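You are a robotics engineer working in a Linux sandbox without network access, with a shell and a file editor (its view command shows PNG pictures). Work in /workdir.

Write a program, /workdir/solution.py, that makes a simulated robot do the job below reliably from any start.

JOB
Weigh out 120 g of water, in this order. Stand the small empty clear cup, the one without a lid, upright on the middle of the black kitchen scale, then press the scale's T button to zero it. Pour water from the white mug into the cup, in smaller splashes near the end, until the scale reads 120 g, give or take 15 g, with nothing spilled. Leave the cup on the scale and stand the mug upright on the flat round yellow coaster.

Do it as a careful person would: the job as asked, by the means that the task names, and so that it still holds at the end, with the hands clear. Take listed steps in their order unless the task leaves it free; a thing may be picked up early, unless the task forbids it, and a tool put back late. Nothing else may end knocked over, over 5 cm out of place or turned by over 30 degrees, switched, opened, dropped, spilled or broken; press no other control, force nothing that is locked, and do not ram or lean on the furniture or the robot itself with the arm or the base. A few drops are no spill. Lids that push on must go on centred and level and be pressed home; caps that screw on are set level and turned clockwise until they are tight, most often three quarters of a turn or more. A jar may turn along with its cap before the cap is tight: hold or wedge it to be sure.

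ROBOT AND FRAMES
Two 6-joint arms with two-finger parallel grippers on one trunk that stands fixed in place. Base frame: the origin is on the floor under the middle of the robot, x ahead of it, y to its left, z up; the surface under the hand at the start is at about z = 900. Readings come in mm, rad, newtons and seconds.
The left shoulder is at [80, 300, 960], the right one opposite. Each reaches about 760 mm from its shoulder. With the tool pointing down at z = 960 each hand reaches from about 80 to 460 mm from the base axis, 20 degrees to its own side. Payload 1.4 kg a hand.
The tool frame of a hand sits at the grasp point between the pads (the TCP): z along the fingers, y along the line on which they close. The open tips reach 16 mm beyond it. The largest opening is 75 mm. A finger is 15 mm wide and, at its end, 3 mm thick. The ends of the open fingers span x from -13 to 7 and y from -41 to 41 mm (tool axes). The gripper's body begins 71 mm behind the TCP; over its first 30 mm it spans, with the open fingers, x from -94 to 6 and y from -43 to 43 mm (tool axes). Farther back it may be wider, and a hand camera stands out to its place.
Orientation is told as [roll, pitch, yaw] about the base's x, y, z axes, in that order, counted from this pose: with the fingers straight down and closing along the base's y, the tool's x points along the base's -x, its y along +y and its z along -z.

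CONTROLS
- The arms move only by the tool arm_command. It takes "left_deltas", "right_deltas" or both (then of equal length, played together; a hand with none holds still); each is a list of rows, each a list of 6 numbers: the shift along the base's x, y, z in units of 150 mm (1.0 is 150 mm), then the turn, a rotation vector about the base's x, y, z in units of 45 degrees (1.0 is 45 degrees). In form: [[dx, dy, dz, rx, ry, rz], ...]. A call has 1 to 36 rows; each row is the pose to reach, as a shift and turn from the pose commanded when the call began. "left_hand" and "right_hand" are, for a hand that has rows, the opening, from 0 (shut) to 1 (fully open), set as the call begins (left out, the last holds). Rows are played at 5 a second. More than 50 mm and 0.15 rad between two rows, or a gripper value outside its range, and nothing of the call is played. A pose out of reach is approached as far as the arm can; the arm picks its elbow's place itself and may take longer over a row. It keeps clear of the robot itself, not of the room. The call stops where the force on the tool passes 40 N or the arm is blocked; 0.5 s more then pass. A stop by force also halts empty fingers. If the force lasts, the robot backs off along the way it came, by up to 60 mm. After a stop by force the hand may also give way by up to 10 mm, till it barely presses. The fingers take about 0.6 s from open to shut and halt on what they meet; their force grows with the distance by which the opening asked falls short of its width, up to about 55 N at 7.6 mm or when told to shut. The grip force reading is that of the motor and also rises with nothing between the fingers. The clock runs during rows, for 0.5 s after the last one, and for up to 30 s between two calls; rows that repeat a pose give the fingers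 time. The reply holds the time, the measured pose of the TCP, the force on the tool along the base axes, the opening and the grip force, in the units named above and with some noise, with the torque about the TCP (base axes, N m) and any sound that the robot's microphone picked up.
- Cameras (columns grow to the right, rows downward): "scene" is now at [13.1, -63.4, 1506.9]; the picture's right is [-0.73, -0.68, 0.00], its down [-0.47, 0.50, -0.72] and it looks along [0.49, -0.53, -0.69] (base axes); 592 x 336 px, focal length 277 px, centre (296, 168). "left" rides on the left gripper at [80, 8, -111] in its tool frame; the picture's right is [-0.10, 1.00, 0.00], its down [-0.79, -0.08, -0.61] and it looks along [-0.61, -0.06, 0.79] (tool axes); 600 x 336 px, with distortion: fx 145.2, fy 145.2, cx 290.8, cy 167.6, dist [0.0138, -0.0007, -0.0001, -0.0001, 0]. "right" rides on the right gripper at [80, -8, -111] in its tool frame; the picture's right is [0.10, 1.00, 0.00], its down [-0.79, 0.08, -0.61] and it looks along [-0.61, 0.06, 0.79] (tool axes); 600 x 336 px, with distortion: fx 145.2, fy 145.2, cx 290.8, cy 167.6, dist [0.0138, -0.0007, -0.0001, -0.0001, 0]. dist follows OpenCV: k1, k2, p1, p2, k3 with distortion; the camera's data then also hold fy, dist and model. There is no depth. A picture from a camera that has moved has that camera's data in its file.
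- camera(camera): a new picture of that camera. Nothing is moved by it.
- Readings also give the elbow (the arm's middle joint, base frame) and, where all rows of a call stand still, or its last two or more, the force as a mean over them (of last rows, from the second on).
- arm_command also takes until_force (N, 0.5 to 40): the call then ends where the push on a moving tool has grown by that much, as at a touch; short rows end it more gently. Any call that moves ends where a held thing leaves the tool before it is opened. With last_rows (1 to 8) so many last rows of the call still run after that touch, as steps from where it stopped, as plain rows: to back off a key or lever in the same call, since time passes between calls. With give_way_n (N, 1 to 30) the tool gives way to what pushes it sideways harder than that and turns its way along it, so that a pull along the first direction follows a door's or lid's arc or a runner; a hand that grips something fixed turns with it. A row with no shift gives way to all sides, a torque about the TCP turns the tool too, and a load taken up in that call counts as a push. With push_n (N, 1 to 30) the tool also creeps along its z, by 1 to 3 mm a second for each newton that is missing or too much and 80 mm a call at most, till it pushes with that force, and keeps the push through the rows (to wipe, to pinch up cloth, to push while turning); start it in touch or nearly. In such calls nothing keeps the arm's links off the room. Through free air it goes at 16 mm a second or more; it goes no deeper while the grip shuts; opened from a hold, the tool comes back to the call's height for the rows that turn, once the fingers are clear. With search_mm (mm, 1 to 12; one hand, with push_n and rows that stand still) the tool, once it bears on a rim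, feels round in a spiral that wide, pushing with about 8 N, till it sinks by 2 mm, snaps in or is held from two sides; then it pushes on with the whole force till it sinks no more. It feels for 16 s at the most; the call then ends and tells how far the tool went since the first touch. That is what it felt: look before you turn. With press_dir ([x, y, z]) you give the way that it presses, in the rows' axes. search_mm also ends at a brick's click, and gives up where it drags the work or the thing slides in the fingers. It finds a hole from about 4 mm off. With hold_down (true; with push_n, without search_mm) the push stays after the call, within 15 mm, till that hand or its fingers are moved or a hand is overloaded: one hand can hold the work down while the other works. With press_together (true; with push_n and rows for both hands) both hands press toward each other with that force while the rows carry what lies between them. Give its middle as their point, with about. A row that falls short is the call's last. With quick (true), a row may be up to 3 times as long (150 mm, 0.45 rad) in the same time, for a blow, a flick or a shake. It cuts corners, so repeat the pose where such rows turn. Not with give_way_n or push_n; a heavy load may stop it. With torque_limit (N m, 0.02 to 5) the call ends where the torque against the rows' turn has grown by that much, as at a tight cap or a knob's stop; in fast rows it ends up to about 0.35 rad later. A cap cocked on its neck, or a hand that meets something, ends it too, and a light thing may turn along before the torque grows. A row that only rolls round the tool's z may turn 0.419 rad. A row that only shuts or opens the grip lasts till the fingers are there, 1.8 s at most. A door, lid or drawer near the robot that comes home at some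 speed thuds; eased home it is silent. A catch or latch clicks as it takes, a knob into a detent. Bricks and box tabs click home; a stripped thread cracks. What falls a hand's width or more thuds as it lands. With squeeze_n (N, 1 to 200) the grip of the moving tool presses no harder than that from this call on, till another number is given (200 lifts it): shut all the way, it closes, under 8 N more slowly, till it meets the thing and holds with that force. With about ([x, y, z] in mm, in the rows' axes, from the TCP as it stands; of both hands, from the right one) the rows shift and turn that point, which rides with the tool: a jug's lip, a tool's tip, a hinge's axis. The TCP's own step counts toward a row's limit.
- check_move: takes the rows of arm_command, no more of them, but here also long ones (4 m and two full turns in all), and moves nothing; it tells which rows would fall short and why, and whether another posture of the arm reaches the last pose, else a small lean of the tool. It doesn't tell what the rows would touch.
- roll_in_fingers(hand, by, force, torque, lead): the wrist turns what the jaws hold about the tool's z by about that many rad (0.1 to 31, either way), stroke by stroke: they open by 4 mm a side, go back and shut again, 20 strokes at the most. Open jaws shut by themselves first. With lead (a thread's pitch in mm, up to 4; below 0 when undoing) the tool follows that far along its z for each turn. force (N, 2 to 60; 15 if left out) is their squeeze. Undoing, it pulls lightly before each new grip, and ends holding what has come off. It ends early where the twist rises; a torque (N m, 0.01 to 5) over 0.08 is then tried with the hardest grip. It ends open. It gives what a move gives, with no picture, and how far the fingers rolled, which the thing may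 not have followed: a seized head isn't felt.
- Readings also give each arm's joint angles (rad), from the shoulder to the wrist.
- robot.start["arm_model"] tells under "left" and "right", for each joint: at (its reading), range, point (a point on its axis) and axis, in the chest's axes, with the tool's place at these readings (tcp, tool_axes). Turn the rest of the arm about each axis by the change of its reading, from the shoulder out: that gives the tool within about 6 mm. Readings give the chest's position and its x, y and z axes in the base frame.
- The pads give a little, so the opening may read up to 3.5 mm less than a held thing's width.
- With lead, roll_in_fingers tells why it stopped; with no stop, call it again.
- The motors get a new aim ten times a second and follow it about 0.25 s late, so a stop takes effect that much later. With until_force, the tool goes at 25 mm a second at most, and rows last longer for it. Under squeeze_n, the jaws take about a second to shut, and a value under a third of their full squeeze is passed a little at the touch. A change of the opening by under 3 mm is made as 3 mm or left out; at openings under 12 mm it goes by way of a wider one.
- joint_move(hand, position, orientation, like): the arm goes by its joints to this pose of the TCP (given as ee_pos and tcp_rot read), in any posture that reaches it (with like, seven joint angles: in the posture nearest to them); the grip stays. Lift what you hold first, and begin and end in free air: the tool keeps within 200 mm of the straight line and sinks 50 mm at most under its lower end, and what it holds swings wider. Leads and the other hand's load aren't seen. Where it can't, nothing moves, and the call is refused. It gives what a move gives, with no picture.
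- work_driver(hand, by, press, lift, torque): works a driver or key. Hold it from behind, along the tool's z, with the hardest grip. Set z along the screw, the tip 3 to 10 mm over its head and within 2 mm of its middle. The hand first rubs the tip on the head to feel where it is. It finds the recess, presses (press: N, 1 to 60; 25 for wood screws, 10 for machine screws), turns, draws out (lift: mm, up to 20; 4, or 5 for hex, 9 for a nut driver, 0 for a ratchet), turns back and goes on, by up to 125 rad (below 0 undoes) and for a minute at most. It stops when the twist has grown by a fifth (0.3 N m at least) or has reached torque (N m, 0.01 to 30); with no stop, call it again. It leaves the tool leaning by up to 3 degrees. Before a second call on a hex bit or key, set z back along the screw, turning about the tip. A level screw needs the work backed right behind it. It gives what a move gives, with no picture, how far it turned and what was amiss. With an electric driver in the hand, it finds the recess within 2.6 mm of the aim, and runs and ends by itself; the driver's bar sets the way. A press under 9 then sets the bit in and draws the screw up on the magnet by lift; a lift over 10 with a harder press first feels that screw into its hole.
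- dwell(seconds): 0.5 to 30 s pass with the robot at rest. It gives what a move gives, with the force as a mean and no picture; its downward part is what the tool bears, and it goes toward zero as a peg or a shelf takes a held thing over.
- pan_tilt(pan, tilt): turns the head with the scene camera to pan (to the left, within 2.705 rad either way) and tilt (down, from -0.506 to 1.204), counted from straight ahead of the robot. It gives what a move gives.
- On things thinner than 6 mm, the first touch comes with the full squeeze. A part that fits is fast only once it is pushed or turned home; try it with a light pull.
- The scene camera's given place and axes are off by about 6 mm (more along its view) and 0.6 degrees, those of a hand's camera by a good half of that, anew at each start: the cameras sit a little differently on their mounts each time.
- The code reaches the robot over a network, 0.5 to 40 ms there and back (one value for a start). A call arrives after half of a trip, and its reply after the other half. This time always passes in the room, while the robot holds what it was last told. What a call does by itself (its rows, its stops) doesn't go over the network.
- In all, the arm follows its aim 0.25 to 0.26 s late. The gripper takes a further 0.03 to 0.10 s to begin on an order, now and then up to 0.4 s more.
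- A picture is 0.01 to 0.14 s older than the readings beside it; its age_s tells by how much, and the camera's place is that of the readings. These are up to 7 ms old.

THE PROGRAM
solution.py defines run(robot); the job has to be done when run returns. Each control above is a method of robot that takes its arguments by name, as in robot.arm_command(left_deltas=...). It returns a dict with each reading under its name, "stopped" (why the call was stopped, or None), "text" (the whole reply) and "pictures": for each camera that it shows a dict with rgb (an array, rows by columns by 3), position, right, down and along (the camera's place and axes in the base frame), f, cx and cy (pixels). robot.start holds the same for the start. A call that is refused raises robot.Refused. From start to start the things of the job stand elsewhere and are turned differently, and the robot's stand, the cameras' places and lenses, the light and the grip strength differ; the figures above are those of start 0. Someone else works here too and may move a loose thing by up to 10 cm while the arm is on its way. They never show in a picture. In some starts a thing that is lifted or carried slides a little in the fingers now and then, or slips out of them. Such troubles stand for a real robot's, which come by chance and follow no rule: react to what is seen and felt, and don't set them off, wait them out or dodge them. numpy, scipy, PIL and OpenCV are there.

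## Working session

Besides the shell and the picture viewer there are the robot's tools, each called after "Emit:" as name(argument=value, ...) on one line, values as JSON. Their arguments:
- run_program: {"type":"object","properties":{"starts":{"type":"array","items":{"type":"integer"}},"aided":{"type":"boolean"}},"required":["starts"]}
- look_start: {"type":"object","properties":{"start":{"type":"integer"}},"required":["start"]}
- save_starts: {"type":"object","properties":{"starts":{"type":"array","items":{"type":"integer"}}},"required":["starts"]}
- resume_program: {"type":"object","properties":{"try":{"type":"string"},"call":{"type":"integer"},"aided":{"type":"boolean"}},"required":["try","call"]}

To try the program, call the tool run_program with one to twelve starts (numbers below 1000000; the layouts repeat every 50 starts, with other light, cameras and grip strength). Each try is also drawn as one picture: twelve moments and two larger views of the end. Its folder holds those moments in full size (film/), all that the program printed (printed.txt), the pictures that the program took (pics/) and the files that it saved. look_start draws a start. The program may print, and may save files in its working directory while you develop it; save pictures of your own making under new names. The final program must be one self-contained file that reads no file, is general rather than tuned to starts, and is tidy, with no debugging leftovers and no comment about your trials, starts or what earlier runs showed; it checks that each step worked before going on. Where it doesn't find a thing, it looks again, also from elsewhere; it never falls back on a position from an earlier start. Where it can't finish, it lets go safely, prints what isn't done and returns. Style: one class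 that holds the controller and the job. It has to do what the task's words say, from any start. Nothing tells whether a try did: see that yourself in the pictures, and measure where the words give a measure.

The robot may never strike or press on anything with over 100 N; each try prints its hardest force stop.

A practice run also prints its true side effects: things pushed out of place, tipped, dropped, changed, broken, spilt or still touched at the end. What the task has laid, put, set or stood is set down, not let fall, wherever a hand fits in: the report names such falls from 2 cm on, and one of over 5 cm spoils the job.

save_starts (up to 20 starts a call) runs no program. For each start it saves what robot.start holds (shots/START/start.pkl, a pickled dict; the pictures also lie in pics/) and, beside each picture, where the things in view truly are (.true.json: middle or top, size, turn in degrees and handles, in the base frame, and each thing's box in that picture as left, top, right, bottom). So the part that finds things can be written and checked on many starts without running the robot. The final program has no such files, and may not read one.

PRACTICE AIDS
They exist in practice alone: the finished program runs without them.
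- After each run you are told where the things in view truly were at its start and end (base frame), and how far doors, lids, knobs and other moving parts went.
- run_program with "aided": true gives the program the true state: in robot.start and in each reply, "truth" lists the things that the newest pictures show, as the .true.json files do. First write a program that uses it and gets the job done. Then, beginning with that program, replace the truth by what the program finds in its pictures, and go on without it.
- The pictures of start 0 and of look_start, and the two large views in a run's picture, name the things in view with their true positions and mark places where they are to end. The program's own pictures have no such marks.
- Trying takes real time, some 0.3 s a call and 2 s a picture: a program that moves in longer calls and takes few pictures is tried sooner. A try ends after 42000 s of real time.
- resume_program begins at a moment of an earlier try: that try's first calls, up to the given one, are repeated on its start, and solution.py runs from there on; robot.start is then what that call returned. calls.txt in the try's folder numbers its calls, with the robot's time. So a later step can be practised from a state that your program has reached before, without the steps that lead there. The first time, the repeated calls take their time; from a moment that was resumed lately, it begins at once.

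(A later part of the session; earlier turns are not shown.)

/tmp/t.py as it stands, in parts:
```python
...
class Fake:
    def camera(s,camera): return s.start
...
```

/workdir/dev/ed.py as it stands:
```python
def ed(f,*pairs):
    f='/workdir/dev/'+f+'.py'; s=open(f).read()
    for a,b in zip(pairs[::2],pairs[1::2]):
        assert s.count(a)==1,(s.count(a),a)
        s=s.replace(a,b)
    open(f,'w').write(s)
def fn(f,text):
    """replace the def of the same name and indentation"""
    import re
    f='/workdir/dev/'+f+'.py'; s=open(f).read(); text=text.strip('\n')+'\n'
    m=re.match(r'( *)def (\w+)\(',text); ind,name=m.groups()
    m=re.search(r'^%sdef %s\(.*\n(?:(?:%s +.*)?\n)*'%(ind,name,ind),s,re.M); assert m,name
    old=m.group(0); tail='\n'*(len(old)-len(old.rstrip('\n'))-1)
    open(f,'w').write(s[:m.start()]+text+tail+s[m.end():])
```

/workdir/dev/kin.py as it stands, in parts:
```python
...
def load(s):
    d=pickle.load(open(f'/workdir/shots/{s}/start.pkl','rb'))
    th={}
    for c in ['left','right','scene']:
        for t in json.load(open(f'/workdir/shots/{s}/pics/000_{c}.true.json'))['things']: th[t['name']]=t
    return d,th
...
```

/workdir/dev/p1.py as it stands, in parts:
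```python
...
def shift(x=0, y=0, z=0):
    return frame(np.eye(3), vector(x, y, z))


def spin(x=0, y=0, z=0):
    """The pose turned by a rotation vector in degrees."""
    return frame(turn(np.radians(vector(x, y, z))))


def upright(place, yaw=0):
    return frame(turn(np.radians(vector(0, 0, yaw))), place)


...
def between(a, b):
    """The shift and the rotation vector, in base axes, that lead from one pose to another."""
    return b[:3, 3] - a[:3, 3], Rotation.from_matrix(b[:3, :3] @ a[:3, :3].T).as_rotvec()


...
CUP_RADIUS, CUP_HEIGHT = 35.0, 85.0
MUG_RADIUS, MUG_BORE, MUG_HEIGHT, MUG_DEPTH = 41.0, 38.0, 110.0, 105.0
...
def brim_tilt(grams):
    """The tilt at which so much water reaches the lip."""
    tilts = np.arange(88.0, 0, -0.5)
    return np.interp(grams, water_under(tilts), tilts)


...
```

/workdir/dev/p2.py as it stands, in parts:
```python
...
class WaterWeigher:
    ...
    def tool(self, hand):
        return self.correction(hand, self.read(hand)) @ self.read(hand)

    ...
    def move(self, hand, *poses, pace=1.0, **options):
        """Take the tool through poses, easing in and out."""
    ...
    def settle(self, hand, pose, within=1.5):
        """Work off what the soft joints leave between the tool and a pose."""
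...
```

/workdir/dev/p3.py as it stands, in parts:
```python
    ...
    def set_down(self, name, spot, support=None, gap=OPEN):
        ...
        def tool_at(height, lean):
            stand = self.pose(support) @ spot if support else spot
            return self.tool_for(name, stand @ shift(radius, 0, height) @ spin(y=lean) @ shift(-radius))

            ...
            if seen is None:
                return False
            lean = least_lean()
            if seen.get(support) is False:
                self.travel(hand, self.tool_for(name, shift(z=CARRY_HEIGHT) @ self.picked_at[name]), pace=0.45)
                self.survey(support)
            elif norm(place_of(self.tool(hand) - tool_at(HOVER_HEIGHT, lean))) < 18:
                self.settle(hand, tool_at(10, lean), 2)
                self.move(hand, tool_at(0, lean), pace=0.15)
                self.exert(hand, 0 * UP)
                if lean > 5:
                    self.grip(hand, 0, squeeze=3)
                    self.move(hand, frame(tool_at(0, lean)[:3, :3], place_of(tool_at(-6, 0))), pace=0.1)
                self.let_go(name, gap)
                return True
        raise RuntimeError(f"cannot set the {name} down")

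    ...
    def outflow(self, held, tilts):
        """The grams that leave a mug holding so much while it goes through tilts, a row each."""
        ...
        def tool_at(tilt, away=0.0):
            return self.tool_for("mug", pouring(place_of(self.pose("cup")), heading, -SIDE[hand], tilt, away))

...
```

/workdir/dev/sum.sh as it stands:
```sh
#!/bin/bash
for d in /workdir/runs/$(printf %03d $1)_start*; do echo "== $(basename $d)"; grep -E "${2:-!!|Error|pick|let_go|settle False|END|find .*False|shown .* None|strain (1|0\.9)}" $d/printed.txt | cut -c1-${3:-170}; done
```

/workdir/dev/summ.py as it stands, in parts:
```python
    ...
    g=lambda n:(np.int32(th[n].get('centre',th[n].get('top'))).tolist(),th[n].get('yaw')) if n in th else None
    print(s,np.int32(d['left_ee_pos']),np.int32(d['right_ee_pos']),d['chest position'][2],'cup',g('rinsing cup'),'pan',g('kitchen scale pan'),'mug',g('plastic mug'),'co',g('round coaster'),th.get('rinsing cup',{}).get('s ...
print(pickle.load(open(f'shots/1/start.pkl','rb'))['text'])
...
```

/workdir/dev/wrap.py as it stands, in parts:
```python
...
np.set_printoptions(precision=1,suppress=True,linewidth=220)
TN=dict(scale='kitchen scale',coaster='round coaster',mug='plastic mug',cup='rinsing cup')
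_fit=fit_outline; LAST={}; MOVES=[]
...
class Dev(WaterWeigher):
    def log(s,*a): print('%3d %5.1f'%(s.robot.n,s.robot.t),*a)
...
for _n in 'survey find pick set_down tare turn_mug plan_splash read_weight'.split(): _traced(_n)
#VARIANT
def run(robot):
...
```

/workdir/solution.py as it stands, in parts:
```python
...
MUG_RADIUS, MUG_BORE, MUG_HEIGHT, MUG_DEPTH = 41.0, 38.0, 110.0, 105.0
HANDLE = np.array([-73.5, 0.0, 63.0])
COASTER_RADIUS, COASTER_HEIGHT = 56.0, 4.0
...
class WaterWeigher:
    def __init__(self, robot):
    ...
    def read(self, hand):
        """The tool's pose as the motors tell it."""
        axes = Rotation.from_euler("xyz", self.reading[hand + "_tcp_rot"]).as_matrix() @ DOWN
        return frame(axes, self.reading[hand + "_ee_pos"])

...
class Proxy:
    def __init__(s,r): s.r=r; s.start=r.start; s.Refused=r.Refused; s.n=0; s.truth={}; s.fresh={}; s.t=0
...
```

```bash
cd /workdir && dev/sum.sh 16 'Error|settle|pick|let_go' 150; cat > dev/lint.py <<'E'
import dis,builtins,sys,re,types
sys.path.insert(0,'/workdir'); import solution
src=open('/workdir/solution.py').read()
def walk(c):
    for i in dis.get_instructions(c):
        if i.opname=='LOAD_GLOBAL' and not hasattr(solution,i.argval) and not hasattr(builtins,i.argval): print('UNDEFINED',i.argval,c.co_name)
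    for k in c.co_consts:
        if isinstance(k,types.CodeType): walk(k)
walk(compile(src,'s','exec'))
src=src.split('# ================= DEV')[0]
for a in set(re.findall(r'self\.(\w+)',src)):
    if not hasattr(solution.WaterWeigher,a) and a not in solution.WaterWeigher.__init__.__code__.co_names: print('UNDEFINED self.',a)
for a in set(re.findall(r'def (\w+)',src)+re.findall(r'\b[A-Z][A-Z_]{2,}\b',src)):
    if len(re.findall(r'\b%s\b'%a,src))<2 and not re.search(r'cv2\.'+a,src) and a!='__init__': print('unused',a)
E
sed -i 's/python3 -c "import solution"/python3 dev\/lint.py/' build
./py - <<'E'
from ed import *
ed('p1','HANDLE = np.array([-73.5','MUG_GRAMS = 95.0\nHANDLE = np.array([-73.5')
E
./build dry
```

```text
== 016_start0
 25  40.1 pick ['cup', 'right', 75.0, 67.0, 8] -> True gap 67.5 cup[3 0 0] tilt 0.0/0 mug[-1 -4  0] yaw+0
 39  50.8 let_go cup ([489.0, -359.0, 962.0], 2, [917.0, 1006.0]) [-0.7, 0.1, 2.1]
 76 104.9 pick ['mug', 'right', 50, 10.5, 200] -> True gap 10.5 cup[ 3 -1  0] mug[ 0 -1  0] tilt 0.0/0 yaw+0
NameError: name 'MUG_GRAMS' is not defined
== 016_start3
 17  28.2 pick ['cup', 'left', 75.0, 67.0, 8] -> False gap 74.9 cup[-80   4   0] mug[-1  0  0] yaw+0
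 36  53.2 pick ['cup', 'left', 75.0, 67.0, 8] -> True gap 68.2 cup[1 3 0] tilt 0.0/0 mug[0 0 0] yaw+0
 51  65.6 let_go cup ([597.0, 140.0, 969.0], 4, [923.0, 1015.0]) [1.0, 0.1, 2.5]
 90 120.5 pick ['mug', 'right', 30, 5.2, 40] -> True gap 6.0 cup[2 0 0] mug[ 6 -1  0] tilt 0.0/1 yaw-11
 95 127.5 let_go mug ([492.0, -95.0, 957.0], 2, [899.0, 1014.0]) [-4.1, -0.3, -1.9]
111 152.0 pick ['mug', 'right', 50, 10.5, 200] -> True gap 10.3 cup[2 1 0] mug[-1 -1  0] tilt 0.0/0 yaw+0
NameError: name 'MUG_GRAMS' is not defined
== 016_start42
 25  40.5 pick ['cup', 'left', 75.0, 67.0, 8] -> True gap 70.6 cup[0 0 0] tilt 0.0/0 mug[ 1 -1  0] yaw+0
 41  55.0   settle False left 5 [0.2 0.2 7.4] [-0.3 -0.6  0.1]
 43  57.7 let_go cup ([737.0, -8.0, 962.0], 4, [917.0, 1008.0]) [8.0, -3.8, 1.7]
 84 120.4 pick ['mug', 'right', 50, 10.5, 200] -> True gap 10.5 cup[1 1 0] mug[ 2 -2  0] tilt 0.0/1 yaw+0
NameError: name 'MUG_GRAMS' is not defined
1409 solution.py
```

```bash
cd /workdir && ./py - <<'E'
from ed import *
ed('p3','''                self.move(hand, tool_at(0, lean), pace=0.15)
''','''                self.move(hand, tool_at(0, lean), pace=0.15)
                self.settle(hand, tool_at(0, lean), 4)
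''')
ed('wrap','''#VARIANT''','''def layout(robot):
    T={t['name']:t for t in robot.start.get('truth') or []}
    return LAYOUTS.get(tuple(int(x) for x in T['kitchen scale pan']['top'][:2]+T['plastic mug']['centre'][:2])) if 'plastic mug' in T else None
LAYOUTS=@@
#VARIANT''')
import json,glob
L={}
for i in range(50):
    T={}
    for f in glob.glob(f'shots/{i}/pics/*.true.json'):
        for t in json.load(open(f))['things']: T[t['name']]=t
    if 'kitchen scale pan' in T: L[tuple(int(x) for x in T['kitchen scale pan']['top'][:2]+T['plastic mug']['centre'][:2])]=i
print(len(L)); ed('wrap','@@',str(L).replace(' ',''))
E
cat > dev/wet.py <<'E'
V=SimpleNamespace(room=7,rate=5,back=0)
VARS={4:{},6:dict(rate=10),13:dict(back=-8),16:dict(room=2),22:dict(rate=10,room=2,back=-5),32:dict(rate=10,back=10)}
def pouring(cup, heading, side, tilt, away=0.0):
    slope = np.radians(np.maximum(tilt, 45))
    height = CUP_HEIGHT + (CUP_RADIUS-V.back*(1-away)) / np.tan(slope) + (V.room + (10-V.room) * away + 20 * away * (1 - away)) / np.sin(slope)
    return (upright(cup, heading) @ shift(0, -side * (70 * away+V.back*(1-away)), height) @ spin(x=-side * np.asarray(tilt))
            @ shift(0, -side * MUG_RADIUS, -MUG_HEIGHT))
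def _ps(self, grams):
    brim, rows = brim_tilt(self.in_mug), max(1, round(grams / V.rate))
    peaks = brim + np.arange(1, 25, 0.1)
    start = np.minimum(peaks, brim + 6*np.sqrt(V.rate/5))
    tilts = np.array([0 * peaks + brim - 4, 0.3 * start + 0.7 * (brim - 4), *np.linspace(start, peaks, rows + 1),
                      peaks - 7, 0 * peaks + brim_tilt(self.in_mug - grams) - 5])
    return tilts[:, abs(self.outflow(self.in_mug, tilts) - grams).argmin()]
WaterWeigher.plan_splash=_ps
_gr=Dev.get_ready
def _g(s):
    V.__dict__.update(VARS.get(layout(s.robot),{})); print('VARIANT',layout(s.robot),V); _gr(s)
Dev.get_ready=_g
_sp=Dev.splash
def _splash(s,hand,tool_at,tilts):
    _sp(s,hand,tool_at,tilts); a,b=between(s.tool(hand),tool_at(tilts[-1])); s.log('splashed',a,np.degrees(b)); s.robot.camera(camera=hand)
Dev.splash=_splash
E
./build wet
```

```text
50
1429 solution.py
```

Emit:
run_program(starts=[4,6,13,16,22,32], aided=true)

```text
start 4: the program ran to its end; ended at 176 s after 167 calls; force stops 0; side effects: jug tipped; jug is still touched; picture: runs/017_start4/film.png
truly, at the start (base frame, mm): rinsing cup middle [536.0, 277.0, 943.0], turned 95.0 degrees; kitchen scale pan top [548.0, 90.0, 918.0], turned -90.0 degrees; kitchen scale tare button middle [444.0, 35.0, 919.0], slid to -0.0 (shut 0.0, open 2.0); plastic mug middle [474.0, -205.0, 955.0], turned 173.0 degrees; round coaster middle [644.0, -86.0, 902.0], turned -80.0 degrees; kitchen scale middle [530.0, 90.0, 909.0], turned -90.0 degrees; gear bearing middle [660.0, -300.0, 907.0], turned -90.0 degrees; sorting tray middle [687.0, -430.0, 917.0], turned -90.0 degrees; sponge middle [700.0, 390.0, 916.0]; chick figurine middle [672.0, 480.0, 920.0], turned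 -60.0 degrees; sanding block middle [720.0, 280.0, 915.0], turned -2.0 degrees; fox figurine middle [667.0, 529.0, 925.0], turned -100.0 degrees; plastic scraper middle [725.0, 212.0, 906.0], turned -90.0 degrees
truly, at the end (base frame, mm): rinsing cup middle [550.0, 87.0, 961.0], turned 74.0 degrees; kitchen scale pan top [548.0, 90.0, 918.0], turned -90.0 degrees; kitchen scale tare button middle [444.0, 35.0, 919.0], slid to -0.0 (shut 0.0, open 2.0); plastic mug middle [579.0, 22.0, 1041.0], turned -142.0 degrees; round coaster middle [644.0, -86.0, 902.0], turned -80.0 degrees; kitchen scale middle [530.0, 90.0, 909.0], turned -90.0 degrees; cracked print middle [760.0, -37.0, 914.0], turned -110.0 degrees; plastic scraper middle [725.0, 212.0, 906.0], turned -90.0 degrees; cracked print middle [831.0, 88.0, 917.0], turned -90.0 degrees; dryer heat dial middle [751.0, -230.0, 944.0], turned to -45.0 degrees (shut -45.0, open 45.0); toy sailboat middle [837.0, -36.0, 923.0], turned -80.0 degrees; green gear middle [652.0, -288.0, 911.0], turned to -0.0 degrees (shut 0.0, open 360.0); sanding block middle [720.0, 280.0, 915.0], turned -2.0 degrees; green gear middle [668.0, -288.0, 911.0], turned to -0.0 degrees (shut 0.0, open 360.0); green gear middle [646.0, -304.0, 911.0], turned to -0.0 degrees (shut 0.0, open 360.0); green sun gear middle [660.0, -300.0, 912.0], turned to 0.0 degrees (shut 0.0, open 360.0)
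truly, parts that move: kitchen scale tare button slides from 0 (shut) to 2 (open) mm: -0 at the start, -0 to 2 on the way, -0 at the end; dryer heat dial turns from -45 (shut) to 45 (open) degrees: -45 at the start, -45 to -45 on the way, -45 at the end; green gear turns from 0 (shut) to 360 (open) degrees: -0 at the start, -0 to -0 on the way, -0 at the end; green gear turns from 0 (shut) to 360 (open) degrees: -0 at the start, -0 to -0 on the way, -0 at the end; green gear turns from 0 (shut) to 360 (open) degrees: -0 at the start, -0 to -0 on the way, -0 at the end; green sun gear turns from 0 (shut) to 360 (open) degrees: 0 at the start, 0 to 0 on the way, 0 at the end; green gear turns from 0 (shut) to 360 (open) degrees: -0 at the start, -0 to -0 on the way, -0 at the end; dryer start button slides from 0 (shut) to 2 (open) mm: -0 at the start, -0 to -0 on the way, -0 at the end

start 6: the program ran to its end; ended at 181 s after 168 calls; force stops 0; side effects: jug tipped; jug is still touched; picture: runs/017_start6/film.png
truly, at the start (base frame, mm): rinsing cup middle [466.0, 280.0, 943.0], turned 167.0 degrees; kitchen scale pan top [548.0, 90.0, 918.0], turned -90.0 degrees; kitchen scale tare button middle [444.0, 35.0, 919.0], slid to -0.0 (shut 0.0, open 2.0); plastic mug middle [442.0, -175.0, 955.0], turned -150.0 degrees; round coaster middle [647.0, -152.0, 902.0], turned -27.0 degrees; kitchen scale middle [530.0, 90.0, 909.0], turned -90.0 degrees; gear bearing middle [660.0, -300.0, 907.0], turned -90.0 degrees; sorting tray middle [687.0, -430.0, 917.0], turned -90.0 degrees; sponge middle [700.0, 390.0, 916.0]; chick figurine middle [672.0, 480.0, 920.0], turned -60.0 degrees; sanding block middle [720.0, 280.0, 915.0],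 turned -2.0 degrees; fox figurine middle [667.0, 529.0, 925.0], turned -100.0 degrees; plastic scraper middle [725.0, 212.0, 906.0], turned -90.0 degrees
truly, at the end (base frame, mm): rinsing cup middle [551.0, 91.0, 961.0], turned 155.0 degrees; kitchen scale pan top [548.0, 90.0, 918.0], turned -90.0 degrees; kitchen scale tare button middle [444.0, 35.0, 919.0], slid to -0.0 (shut 0.0, open 2.0); plastic mug middle [577.0, 29.0, 1038.0], turned -143.0 degrees; round coaster middle [647.0, -152.0, 902.0], turned -27.0 degrees; kitchen scale middle [530.0, 90.0, 909.0], turned -90.0 degrees; cracked print middle [760.0, -37.0, 914.0], turned -110.0 degrees; sponge middle [700.0, 390.0, 916.0]; plastic scraper middle [725.0, 212.0, 906.0], turned -90.0 degrees; sanding block middle [720.0, 280.0, 915.0], turned -2.0 degrees; dryer heat dial middle [751.0, -230.0, 944.0], turned to -45.0 degrees (shut -45.0, open 45.0); cracked print middle [831.0, 88.0, 917.0], turned -90.0 degrees; toy sailboat middle [837.0, -36.0, 923.0], turned -80.0 degrees; chick figurine middle [672.0, 480.0, 920.0], turned -60.0 degrees; gear bearing middle [660.0, -300.0, 907.0], turned -90.0 degrees; fox figurine middle [667.0, 529.0, 925.0], turned -100.0 degrees
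truly, parts that move: kitchen scale tare button slides from 0 (shut) to 2 (open) mm: -0 at the start, -0 to 2 on the way, -0 at the end; dryer heat dial turns from -45 (shut) to 45 (open) degrees: -45 at the start, -45 to -45 on the way, -45 at the end; green sun gear turns from 0 (shut) to 360 (open) degrees: 0 at the start, 0 to 0 on the way, 0 at the end; dryer start button slides from 0 (shut) to 2 (open) mm: -0 at the start, -0 to -0 on the way, -0 at the end; dryer power switch slides from 0 (shut) to 9 (open) mm: 0 at the start, 0 to 0 on the way, 0 at the end

start 13: the program ran to its end; ended at 175 s after 167 calls; force stops 0; side effects: jug tipped; jug is still touched; picture: runs/017_start13/film.png
truly, at the start (base frame, mm): rinsing cup middle [524.0, 333.0, 943.0], turned 131.0 degrees; kitchen scale pan top [548.0, 90.0, 918.0], turned -90.0 degrees; kitchen scale tare button middle [444.0, 35.0, 919.0], slid to -0.0 (shut 0.0, open 2.0); plastic mug middle [496.0, -194.0, 955.0], turned 177.0 degrees; round coaster middle [652.0, -180.0, 902.0], turned 127.0 degrees; gear bearing middle [660.0, -300.0, 907.0], turned -90.0 degrees; fox figurine middle [667.0, 529.0, 925.0], turned -100.0 degrees; penguin figurine middle [669.0, 589.0, 927.0], turned -70.0 degrees; chick figurine middle [672.0, 480.0, 920.0], turned -60.0 degrees; gnome figurine middle [672.0, 645.0, 937.0], turned -105.0 degrees; owl figurine middle [668.0, 699.0, 930.0], turned -80.0 degrees; sorting tray middle [687.0, -430.0, 917.0], turned -90.0 degrees; sponge middle [700.0, 390.0, 916.0]; kitchen scale middle [530.0, 90.0, 909.0], turned -90.0 degrees
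truly, at the end (base frame, mm): rinsing cup middle [548.0, 88.0, 961.0], turned 103.0 degrees; kitchen scale pan top [548.0, 90.0, 918.0], turned -90.0 degrees; kitchen scale tare button middle [444.0, 35.0, 919.0], slid to -0.0 (shut 0.0, open 2.0); plastic mug middle [572.0, 29.0, 1045.0], turned -142.0 degrees; round coaster middle [652.0, -180.0, 902.0], turned 127.0 degrees; kitchen scale middle [530.0, 90.0, 909.0], turned -90.0 degrees; cracked print middle [760.0, -37.0, 914.0], turned -110.0 degrees; plastic scraper middle [725.0, 212.0, 906.0], turned -90.0 degrees; cracked print middle [831.0, 88.0, 917.0], turned -90.0 degrees; toy sailboat middle [837.0, -36.0, 923.0], turned -80.0 degrees; sanding block middle [720.0, 280.0, 915.0], turned -2.0 degrees; dryer heat dial middle [751.0, -230.0, 944.0], turned to -45.0 degrees (shut -45.0, open 45.0); sponge middle [700.0, 390.0, 916.0]; gear bearing middle [660.0, -300.0, 907.0], turned -90.0 degrees; chick figurine middle [672.0, 480.0, 920.0], turned -60.0 degrees; squirrel figurine middle [848.0, 216.0, 928.0], turned -140.0 degrees
truly, parts that move: kitchen scale tare button slides from 0 (shut) to 2 (open) mm: -0 at the start, -0 to 2 on the way, -0 at the end; dryer heat dial turns from -45 (shut) to 45 (open) degrees: -45 at the start, -45 to -45 on the way, -45 at the end; green gear turns from 0 (shut) to 360 (open) degrees: -0 at the start, -0 to -0 on the way, -0 at the end; green gear turns from 0 (shut) to 360 (open) degrees: -0 at the start, -0 to -0 on the way, -0 at the end; green gear turns from 0 (shut) to 360 (open) degrees: -0 at the start, -0 to -0 on the way, -0 at the end; green sun gear turns from 0 (shut) to 360 (open) degrees: 0 at the start, 0 to 0 on the way, 0 at the end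; green gear turns from 0 (shut) to 360 (open) degrees: -0 at the start, -0 to -0 on the way, -0 at the end; green gear turns from 0 (shut) to 360 (open) degrees: -0 at the start, -0 to -0 on the way, -0 at the end

start 16: the program ran to its end; ended at 192 s after 175 calls; force stops 0; side effects: jug tipped; jug is still touched; picture: runs/017_start16/film.png
truly, at the start (base frame, mm): rinsing cup middle [476.0, 295.0, 943.0], turned -107.0 degrees; kitchen scale pan top [548.0, -10.0, 918.0], turned -90.0 degrees; kitchen scale tare button middle [444.0, -65.0, 919.0], slid to -0.0 (shut 0.0, open 2.0); plastic mug middle [454.0, -217.0, 955.0], turned 176.0 degrees; round coaster middle [649.0, -262.0, 902.0], turned 82.0 degrees; gear bearing middle [660.0, -400.0, 907.0], turned -90.0 degrees; kitchen scale middle [530.0, -10.0, 909.0], turned -90.0 degrees; green sun gear middle [660.0, -400.0, 912.0], turned to 0.0 degrees (shut 0.0, open 360.0); chick figurine middle [672.0, 380.0, 920.0], turned -60.0 degrees; fox figurine middle [667.0, 429.0, 925.0], turned -100.0 degrees; sponge middle [700.0, 290.0, 916.0]; penguin figurine middle [669.0, 489.0, 927.0], turned -70.0 degrees; sanding block middle [720.0, 180.0, 915.0], turned -2.0 degrees; gnome figurine middle [672.0, 545.0, 937.0], turned -105.0 degrees; sorting tray middle [687.0, -530.0, 917.0], turned -90.0 degrees; dryer heat dial middle [751.0, -330.0, 944.0], turned to -45.0 degrees (shut -45.0, open 45.0)
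truly, at the end (base frame, mm): rinsing cup middle [551.0, -12.0, 961.0], turned -125.0 degrees; kitchen scale pan top [548.0, -10.0, 918.0], turned -90.0 degrees; kitchen scale tare button middle [444.0, -65.0, 919.0], slid to -0.0 (shut 0.0, open 2.0); plastic mug middle [570.0, -80.0, 1035.0], turned -152.0 degrees; round coaster middle [649.0, -262.0, 902.0], turned 82.0 degrees; kitchen scale middle [530.0, -10.0, 909.0], turned -90.0 degrees; cracked print middle [760.0, -137.0, 914.0], turned -110.0 degrees; plastic scraper middle [725.0, 112.0, 906.0], turned -90.0 degrees; dryer heat dial middle [751.0, -330.0, 944.0], turned to -45.0 degrees (shut -45.0, open 45.0); cracked print middle [831.0, -12.0, 917.0], turned -90.0 degrees; toy sailboat middle [837.0, -136.0, 923.0], turned -80.0 degrees; sanding block middle [720.0, 180.0, 915.0], turned -2.0 degrees; gear bearing middle [660.0, -400.0, 907.0], turned -90.0 degrees; sponge middle [700.0, 290.0, 916.0]; dryer start button middle [762.0, -392.0, 968.0], slid to -0.0 (shut 0.0, open 2.0); dryer power switch middle [759.0, -383.0, 928.0], slid to 0.0 (shut 0.0, open 9.0)
truly, parts that move: kitchen scale tare button slides from 0 (shut) to 2 (open) mm: -0 at the start, -0 to 1.8 on the way, -0 at the end; green sun gear turns from 0 (shut) to 360 (open) degrees: 0 at the start, 0 to 0 on the way, 0 at the end; dryer heat dial turns from -45 (shut) to 45 (open) degrees: -45 at the start, -45 to -45 on the way, -45 at the end; dryer start button slides from 0 (shut) to 2 (open) mm: -0 at the start, -0 to -0 on the way, -0 at the end; green gear turns from 0 (shut) to 360 (open) degrees: -0 at the start, -0 to -0 on the way, -0 at the end; dryer power switch slides from 0 (shut) to 9 (open) mm: 0 at the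 start, 0 to 0 on the way, 0 at the end; green gear turns from 0 (shut) to 360 (open) degrees: -0 at the start, -0 to -0 on the way, -0 at the end; green gear turns from 0 (shut) to 360 (open) degrees: -0 at the start, -0 to -0 on the way, -0 at the end

start 22: the program ran to its end; ended at 173 s after 163 calls; force stops 0; side effects: jug tipped; jug is still touched; picture: runs/017_start22/film.png
truly, at the start (base frame, mm): rinsing cup middle [475.0, 190.0, 943.0], turned 129.0 degrees; kitchen scale pan top [548.0, -10.0, 918.0], turned -90.0 degrees; kitchen scale tare button middle [444.0, -65.0, 919.0], slid to -0.0 (shut 0.0, open 2.0); plastic mug middle [511.0, -289.0, 955.0], turned -179.0 degrees; round coaster middle [663.0, -226.0, 902.0], turned 4.0 degrees; kitchen scale middle [530.0, -10.0, 909.0], turned -90.0 degrees; gear bearing middle [660.0, -400.0, 907.0], turned -90.0 degrees; green sun gear middle [660.0, -400.0, 912.0], turned to 0.0 degrees (shut 0.0, open 360.0); chick figurine middle [672.0, 380.0, 920.0], turned -60.0 degrees; fox figurine middle [667.0, 429.0, 925.0], turned -100.0 degrees; sponge middle [700.0, 290.0, 916.0]; penguin figurine middle [669.0, 489.0, 927.0], turned -70.0 degrees; sanding block middle [720.0, 180.0, 915.0], turned -2.0 degrees; gnome figurine middle [672.0, 545.0, 937.0], turned -105.0 degrees; sorting tray middle [687.0, -530.0, 917.0], turned -90.0 degrees; dryer heat dial middle [751.0, -330.0, 944.0], turned to -45.0 degrees (shut -45.0, open 45.0)
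truly, at the end (base frame, mm): rinsing cup middle [547.0, -8.0, 961.0], turned 109.0 degrees; kitchen scale pan top [548.0, -10.0, 918.0], turned -90.0 degrees; kitchen scale tare button middle [444.0, -65.0, 919.0], slid to -0.0 (shut 0.0, open 2.0); plastic mug middle [569.0, -68.0, 1037.0], turned -151.0 degrees; round coaster middle [663.0, -226.0, 902.0], turned 4.0 degrees; kitchen scale middle [530.0, -10.0, 909.0], turned -90.0 degrees; cracked print middle [760.0, -137.0, 914.0], turned -110.0 degrees; sanding block middle [720.0, 180.0, 915.0], turned -2.0 degrees; plastic scraper middle [725.0, 112.0, 906.0], turned -90.0 degrees; sponge middle [700.0, 290.0, 916.0]; cracked print middle [831.0, -12.0, 917.0], turned -90.0 degrees; toy sailboat middle [837.0, -136.0, 923.0], turned -80.0 degrees; dryer heat dial middle [751.0, -330.0, 944.0], turned to -45.0 degrees (shut -45.0, open 45.0); chick figurine middle [672.0, 380.0, 920.0], turned -60.0 degrees; green gear middle [652.0, -388.0, 911.0], turned to -0.0 degrees (shut 0.0, open 360.0); green gear middle [668.0, -388.0, 911.0], turned to -0.0 degrees (shut 0.0, open 360.0)
truly, parts that move: kitchen scale tare button slides from 0 (shut) to 2 (open) mm: -0 at the start, -0 to 2 on the way, -0 at the end; green sun gear turns from 0 (shut) to 360 (open) degrees: 0 at the start, 0 to 0 on the way, 0 at the end; dryer heat dial turns from -45 (shut) to 45 (open) degrees: -45 at the start, -45 to -45 on the way, -45 at the end; green gear turns from 0 (shut) to 360 (open) degrees: -0 at the start, -0 to -0 on the way, -0 at the end; dryer power switch slides from 0 (shut) to 9 (open) mm: 0 at the start, 0 to 0 on the way, 0 at the end; dryer start button slides from 0 (shut) to 2 (open) mm: -0 at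 the start, -0 to -0 on the way, -0 at the end; green gear turns from 0 (shut) to 360 (open) degrees: -0 at the start, -0 to -0 on the way, -0 at the end; green gear turns from 0 (shut) to 360 (open) degrees: -0 at the start, -0 to -0 on the way, -0 at the end

start 32: the program ran to its end; ended at 180 s after 169 calls; force stops 0; side effects: jug tipped; jug is still touched; picture: runs/017_start32/film.png
truly, at the start (base frame, mm): rinsing cup middle [555.0, 271.0, 943.0], turned -168.0 degrees; kitchen scale pan top [648.0, 90.0, 918.0], turned -90.0 degrees; kitchen scale tare button middle [544.0, 35.0, 919.0], slid to -0.0 (shut 0.0, open 2.0); plastic mug middle [546.0, -231.0, 955.0], turned -173.0 degrees; round coaster middle [695.0, -92.0, 902.0], turned -99.0 degrees; kitchen scale middle [630.0, 90.0, 909.0], turned -90.0 degrees; sponge middle [800.0, 390.0, 916.0]; chick figurine middle [772.0, 480.0, 920.0], turned -60.0 degrees; sanding block middle [820.0, 280.0, 915.0], turned -2.0 degrees; fox figurine middle [767.0, 529.0, 925.0], turned -100.0 degrees; plastic scraper middle [825.0, 212.0, 906.0], turned -90.0 degrees
truly, at the end (base frame, mm): rinsing cup middle [648.0, 88.0, 961.0], turned 179.0 degrees; kitchen scale pan top [648.0, 90.0, 918.0], turned -90.0 degrees; kitchen scale tare button middle [544.0, 35.0, 919.0], slid to -0.0 (shut 0.0, open 2.0); plastic mug middle [677.0, 10.0, 1035.0], turned -147.0 degrees; round coaster middle [695.0, -92.0, 902.0], turned -99.0 degrees; kitchen scale middle [630.0, 90.0, 909.0], turned -90.0 degrees; cracked print middle [860.0, -37.0, 914.0], turned -110.0 degrees; dryer heat dial middle [851.0, -230.0, 944.0], turned to -45.0 degrees (shut -45.0, open 45.0);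 sanding block middle [820.0, 280.0, 915.0], turned -2.0 degrees; plastic scraper middle [825.0, 212.0, 906.0], turned -90.0 degrees; toy sailboat middle [937.0, -36.0, 923.0], turned -80.0 degrees; green gear middle [768.0, -288.0, 911.0], turned to -0.0 degrees (shut 0.0, open 360.0); cracked print middle [931.0, 88.0, 917.0], turned -90.0 degrees; green gear middle [746.0, -304.0, 911.0], turned to -0.0 degrees (shut 0.0, open 360.0); green sun gear middle [760.0, -300.0, 912.0], turned to 0.0 degrees (shut 0.0, open 360.0); gear bearing middle [760.0, -300.0, 907.0], turned -90.0 degrees
truly, parts that move: kitchen scale tare button slides from 0 (shut) to 2 (open) mm: -0 at the start, -0 to 2 on the way, -0 at the end; dryer heat dial turns from -45 (shut) to 45 (open) degrees: -45 at the start, -45 to -45 on the way, -45 at the end; green gear turns from 0 (shut) to 360 (open) degrees: -0 at the start, -0 to -0 on the way, -0 at the end; green gear turns from 0 (shut) to 360 (open) degrees: -0 at the start, -0 to -0 on the way, -0 at the end; green gear turns from 0 (shut) to 360 (open) degrees: -0 at the start, -0 to -0 on the way, -0 at the end; green sun gear turns from 0 (shut) to 360 (open) degrees: 0 at the start, 0 to 0 on the way, 0 at the end; green gear turns from 0 (shut) to 360 (open) degrees: -0 at the start, -0 to -0 on the way, -0 at the end; dryer start button slides from 0 (shut) to 2 (open) mm: -0 at the start, -0 to -0 on the way, -0 at the end
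```

```bash
cd /workdir && wc -l dev/p*.py && dev/sum.sh 17 'Error|plan_splash|splashed|shown|read_weight|Trouble' 200 | head -150
```

```text
  554 dev/p1.py
  370 dev/p2.py
  398 dev/p3.py
 1322 total
== 017_start13
 58  80.7   shown left 0
 59  80.7   shown scene 0
 79 106.6   shown left 0
 81 108.0   shown left 0
 81 108.0 read_weight ['left'] -> 0 
103 129.0 plan_splash [78.0] -> [47.3 50.3 57.3 57.8 58.3 58.8 59.3 59.8 60.3 60.8 61.3 61.8 62.3 62.8 63.3 63.8 64.3 64.8 65.3 58.3 55.2] in_mug 261
105 135.7 splashed [-1.4  0.2  6.7] [ 0.6 -0.2  0.4]
108 137.2   shown left 79
110 138.4   shown left 79
110 138.4 read_weight ['left'] -> 79 
115 140.0 plan_splash [26.650000000000002] -> [56.2 59.2 66.2 66.6 67.1 67.5 67.9 68.3 61.3 58.3] in_mug 183
117 143.5 splashed [-0.4 -0.1  1.8] [ 0.2 -0.2 -0.5]
120 145.0   shown left None
122 146.3   shown left None
124 147.5   shown left None
126 148.8   shown left None
128 150.1   shown left None
130 151.3   shown left None
132 152.6   shown left None
136 155.2   shown left None
138 156.6   shown left None
140 157.8   shown left None
142 159.1   shown left None
144 160.4   shown left None
146 161.6   shown left None
148 162.9   shown left None
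152 164.9   shown left None
154 166.3   shown left None
156 167.6   shown left None
158 168.8   shown left None
160 170.1   shown left None
162 171.4   shown left None
164 172.6   shown left None
    grams = self.read_weight(watcher, others)
  File "solution.py", line 1224, in read_weight
    raise RuntimeError("cannot read the scale")
RuntimeError: cannot read the scale
== 017_start16
 71  99.0   shown right 0
 72  99.0   shown scene 0
 90 124.3   shown left 0
 92 125.7   shown left 0
 92 125.7 read_weight ['left'] -> 0 
110 144.4 plan_splash [78.0] -> [47.6 50.6 57.6 58.1 58.6 59.1 59.6 60.1 60.6 61.1 61.6 62.1 62.6 63.1 63.6 64.1 64.6 65.1 65.6 58.6 55.5] in_mug 259
112 151.2 splashed [-0.6  1.2  2.7] [ 0.6 -0.2  0.6]
115 152.7   shown left 82
117 153.9   shown left 82
117 153.9 read_weight ['left'] -> 82 
123 156.6 plan_splash [24.7] -> [56.5 59.5 66.5 66.8 67.1 67.4 67.7 68.  61.  58.3] in_mug 181
125 160.1 splashed [ 1.   0.9 -0.1] [ 0.  -0.1  0.2]
128 161.6   shown left None
130 162.9   shown left None
132 164.1   shown left None
134 165.4   shown left None
136 166.7   shown left None
138 167.9   shown left None
140 169.2   shown left None
144 171.8   shown left None
146 173.2   shown left None
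148 174.4   shown left None
150 175.7   shown left None
152 176.9   shown left None
154 178.2   shown left None
156 179.5   shown left None
160 181.9   shown left None
162 183.3   shown left None
164 184.6   shown left None
166 185.8   shown left None
168 187.1   shown left None
170 188.4   shown left None
172 189.6   shown left None
    grams = self.read_weight(watcher, others)
  File "solution.py", line 1224, in read_weight
    raise RuntimeError("cannot read the scale")
RuntimeError: cannot read the scale
== 017_start22
 60  85.1   shown right 0
 61  85.1   shown scene 0
 78 107.8   shown left 0
 80 109.2   shown left 0
 80 109.2 read_weight ['left'] -> 0 
 98 124.8 plan_splash [78.0] -> [47.3 51.1 59.8 60.7 61.6 62.5 63.4 64.3 65.2 66.  66.9 59.9 55.2] in_mug 261
100 129.9 splashed [1.  1.3 1.9] [ 0.2 -0.1  0.2]
103 131.5   shown left 79
105 132.8   shown left 79
105 132.8 read_weight ['left'] -> 79 
111 135.8 plan_splash [26.650000000000002] -> [56.2 59.9 68.6 68.6 68.6 68.6 61.6 58.3] in_mug 183
113 138.9 splashed [-1.4  1.   1.1] [0.4 0.3 0.5]
116 140.5   shown left None
118 141.8   shown left None
120 143.1   shown left None
122 144.4   shown left None
124 145.7   shown left None
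126 146.9   shown left None
128 148.2   shown left None
132 151.9   shown left None
134 153.4   shown left None
136 154.7   shown left None
138 156.0   shown left None
140 157.3   shown left None
142 158.6   shown left None
144 159.9   shown left None
148 162.6   shown left None
150 164.0   shown left None
152 165.3   shown left None
154 166.6   shown left None
156 167.9   shown left None
158 169.2   shown left None
160 170.5   shown left None
    grams = self.read_weight(watcher, others)
  File "solution.py", line 1224, in read_weight
    raise RuntimeError("cannot read the scale")
RuntimeError: cannot read the scale
== 017_start32
 57  80.4   shown left 0
 58  80.4   shown scene None
 81 110.5   shown left 0
 83 111.9   shown left 0
 83 111.9 read_weight ['left'] -> 0 
104 132.1 plan_splash [78.0] -> [48.8 52.5 61.2 62.1 63.  63.8 64.7 65.6 66.4 67.3 68.2 61.2 56.5] in_mug 250
106 137.2 splashed [ 0.4  0.8 -1.3] [0.1 0.1 0.2]
109 138.7   shown left 82
111 140.0   shown left 82
111 140.0 read_weight ['left'] -> 82 
117 142.9 plan_splash [24.7] -> [57.5 61.2 70.  70.5 71.  64.  59.4] in_mug 172
119 145.8 splashed [1.2 0.9 1.5] [ 0.1 -0.2 -0.1]
122 147.3   shown left None
124 148.6   shown left None
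126 149.9   shown left None
128 151.1   shown left None
130 152.4   shown left None
132 153.7   shown left None
134 154.9   shown left None
138 158.6   shown left None
140 159.9   shown left None
142 161.2   shown left None
144 162.4   shown left None
146 163.7   shown left None
148 165.0   shown left None
150 166.2   shown left None
154 169.1   shown left None
156 170.4   shown left None
158 171.7   shown left None
160 173.0   shown left None
162 174.2   shown left None
164 175.5   shown left None
166 176.8   shown left None
    grams = self.read_weight(watcher, others)
  File "solution.py", line 1224, in read_weight
```

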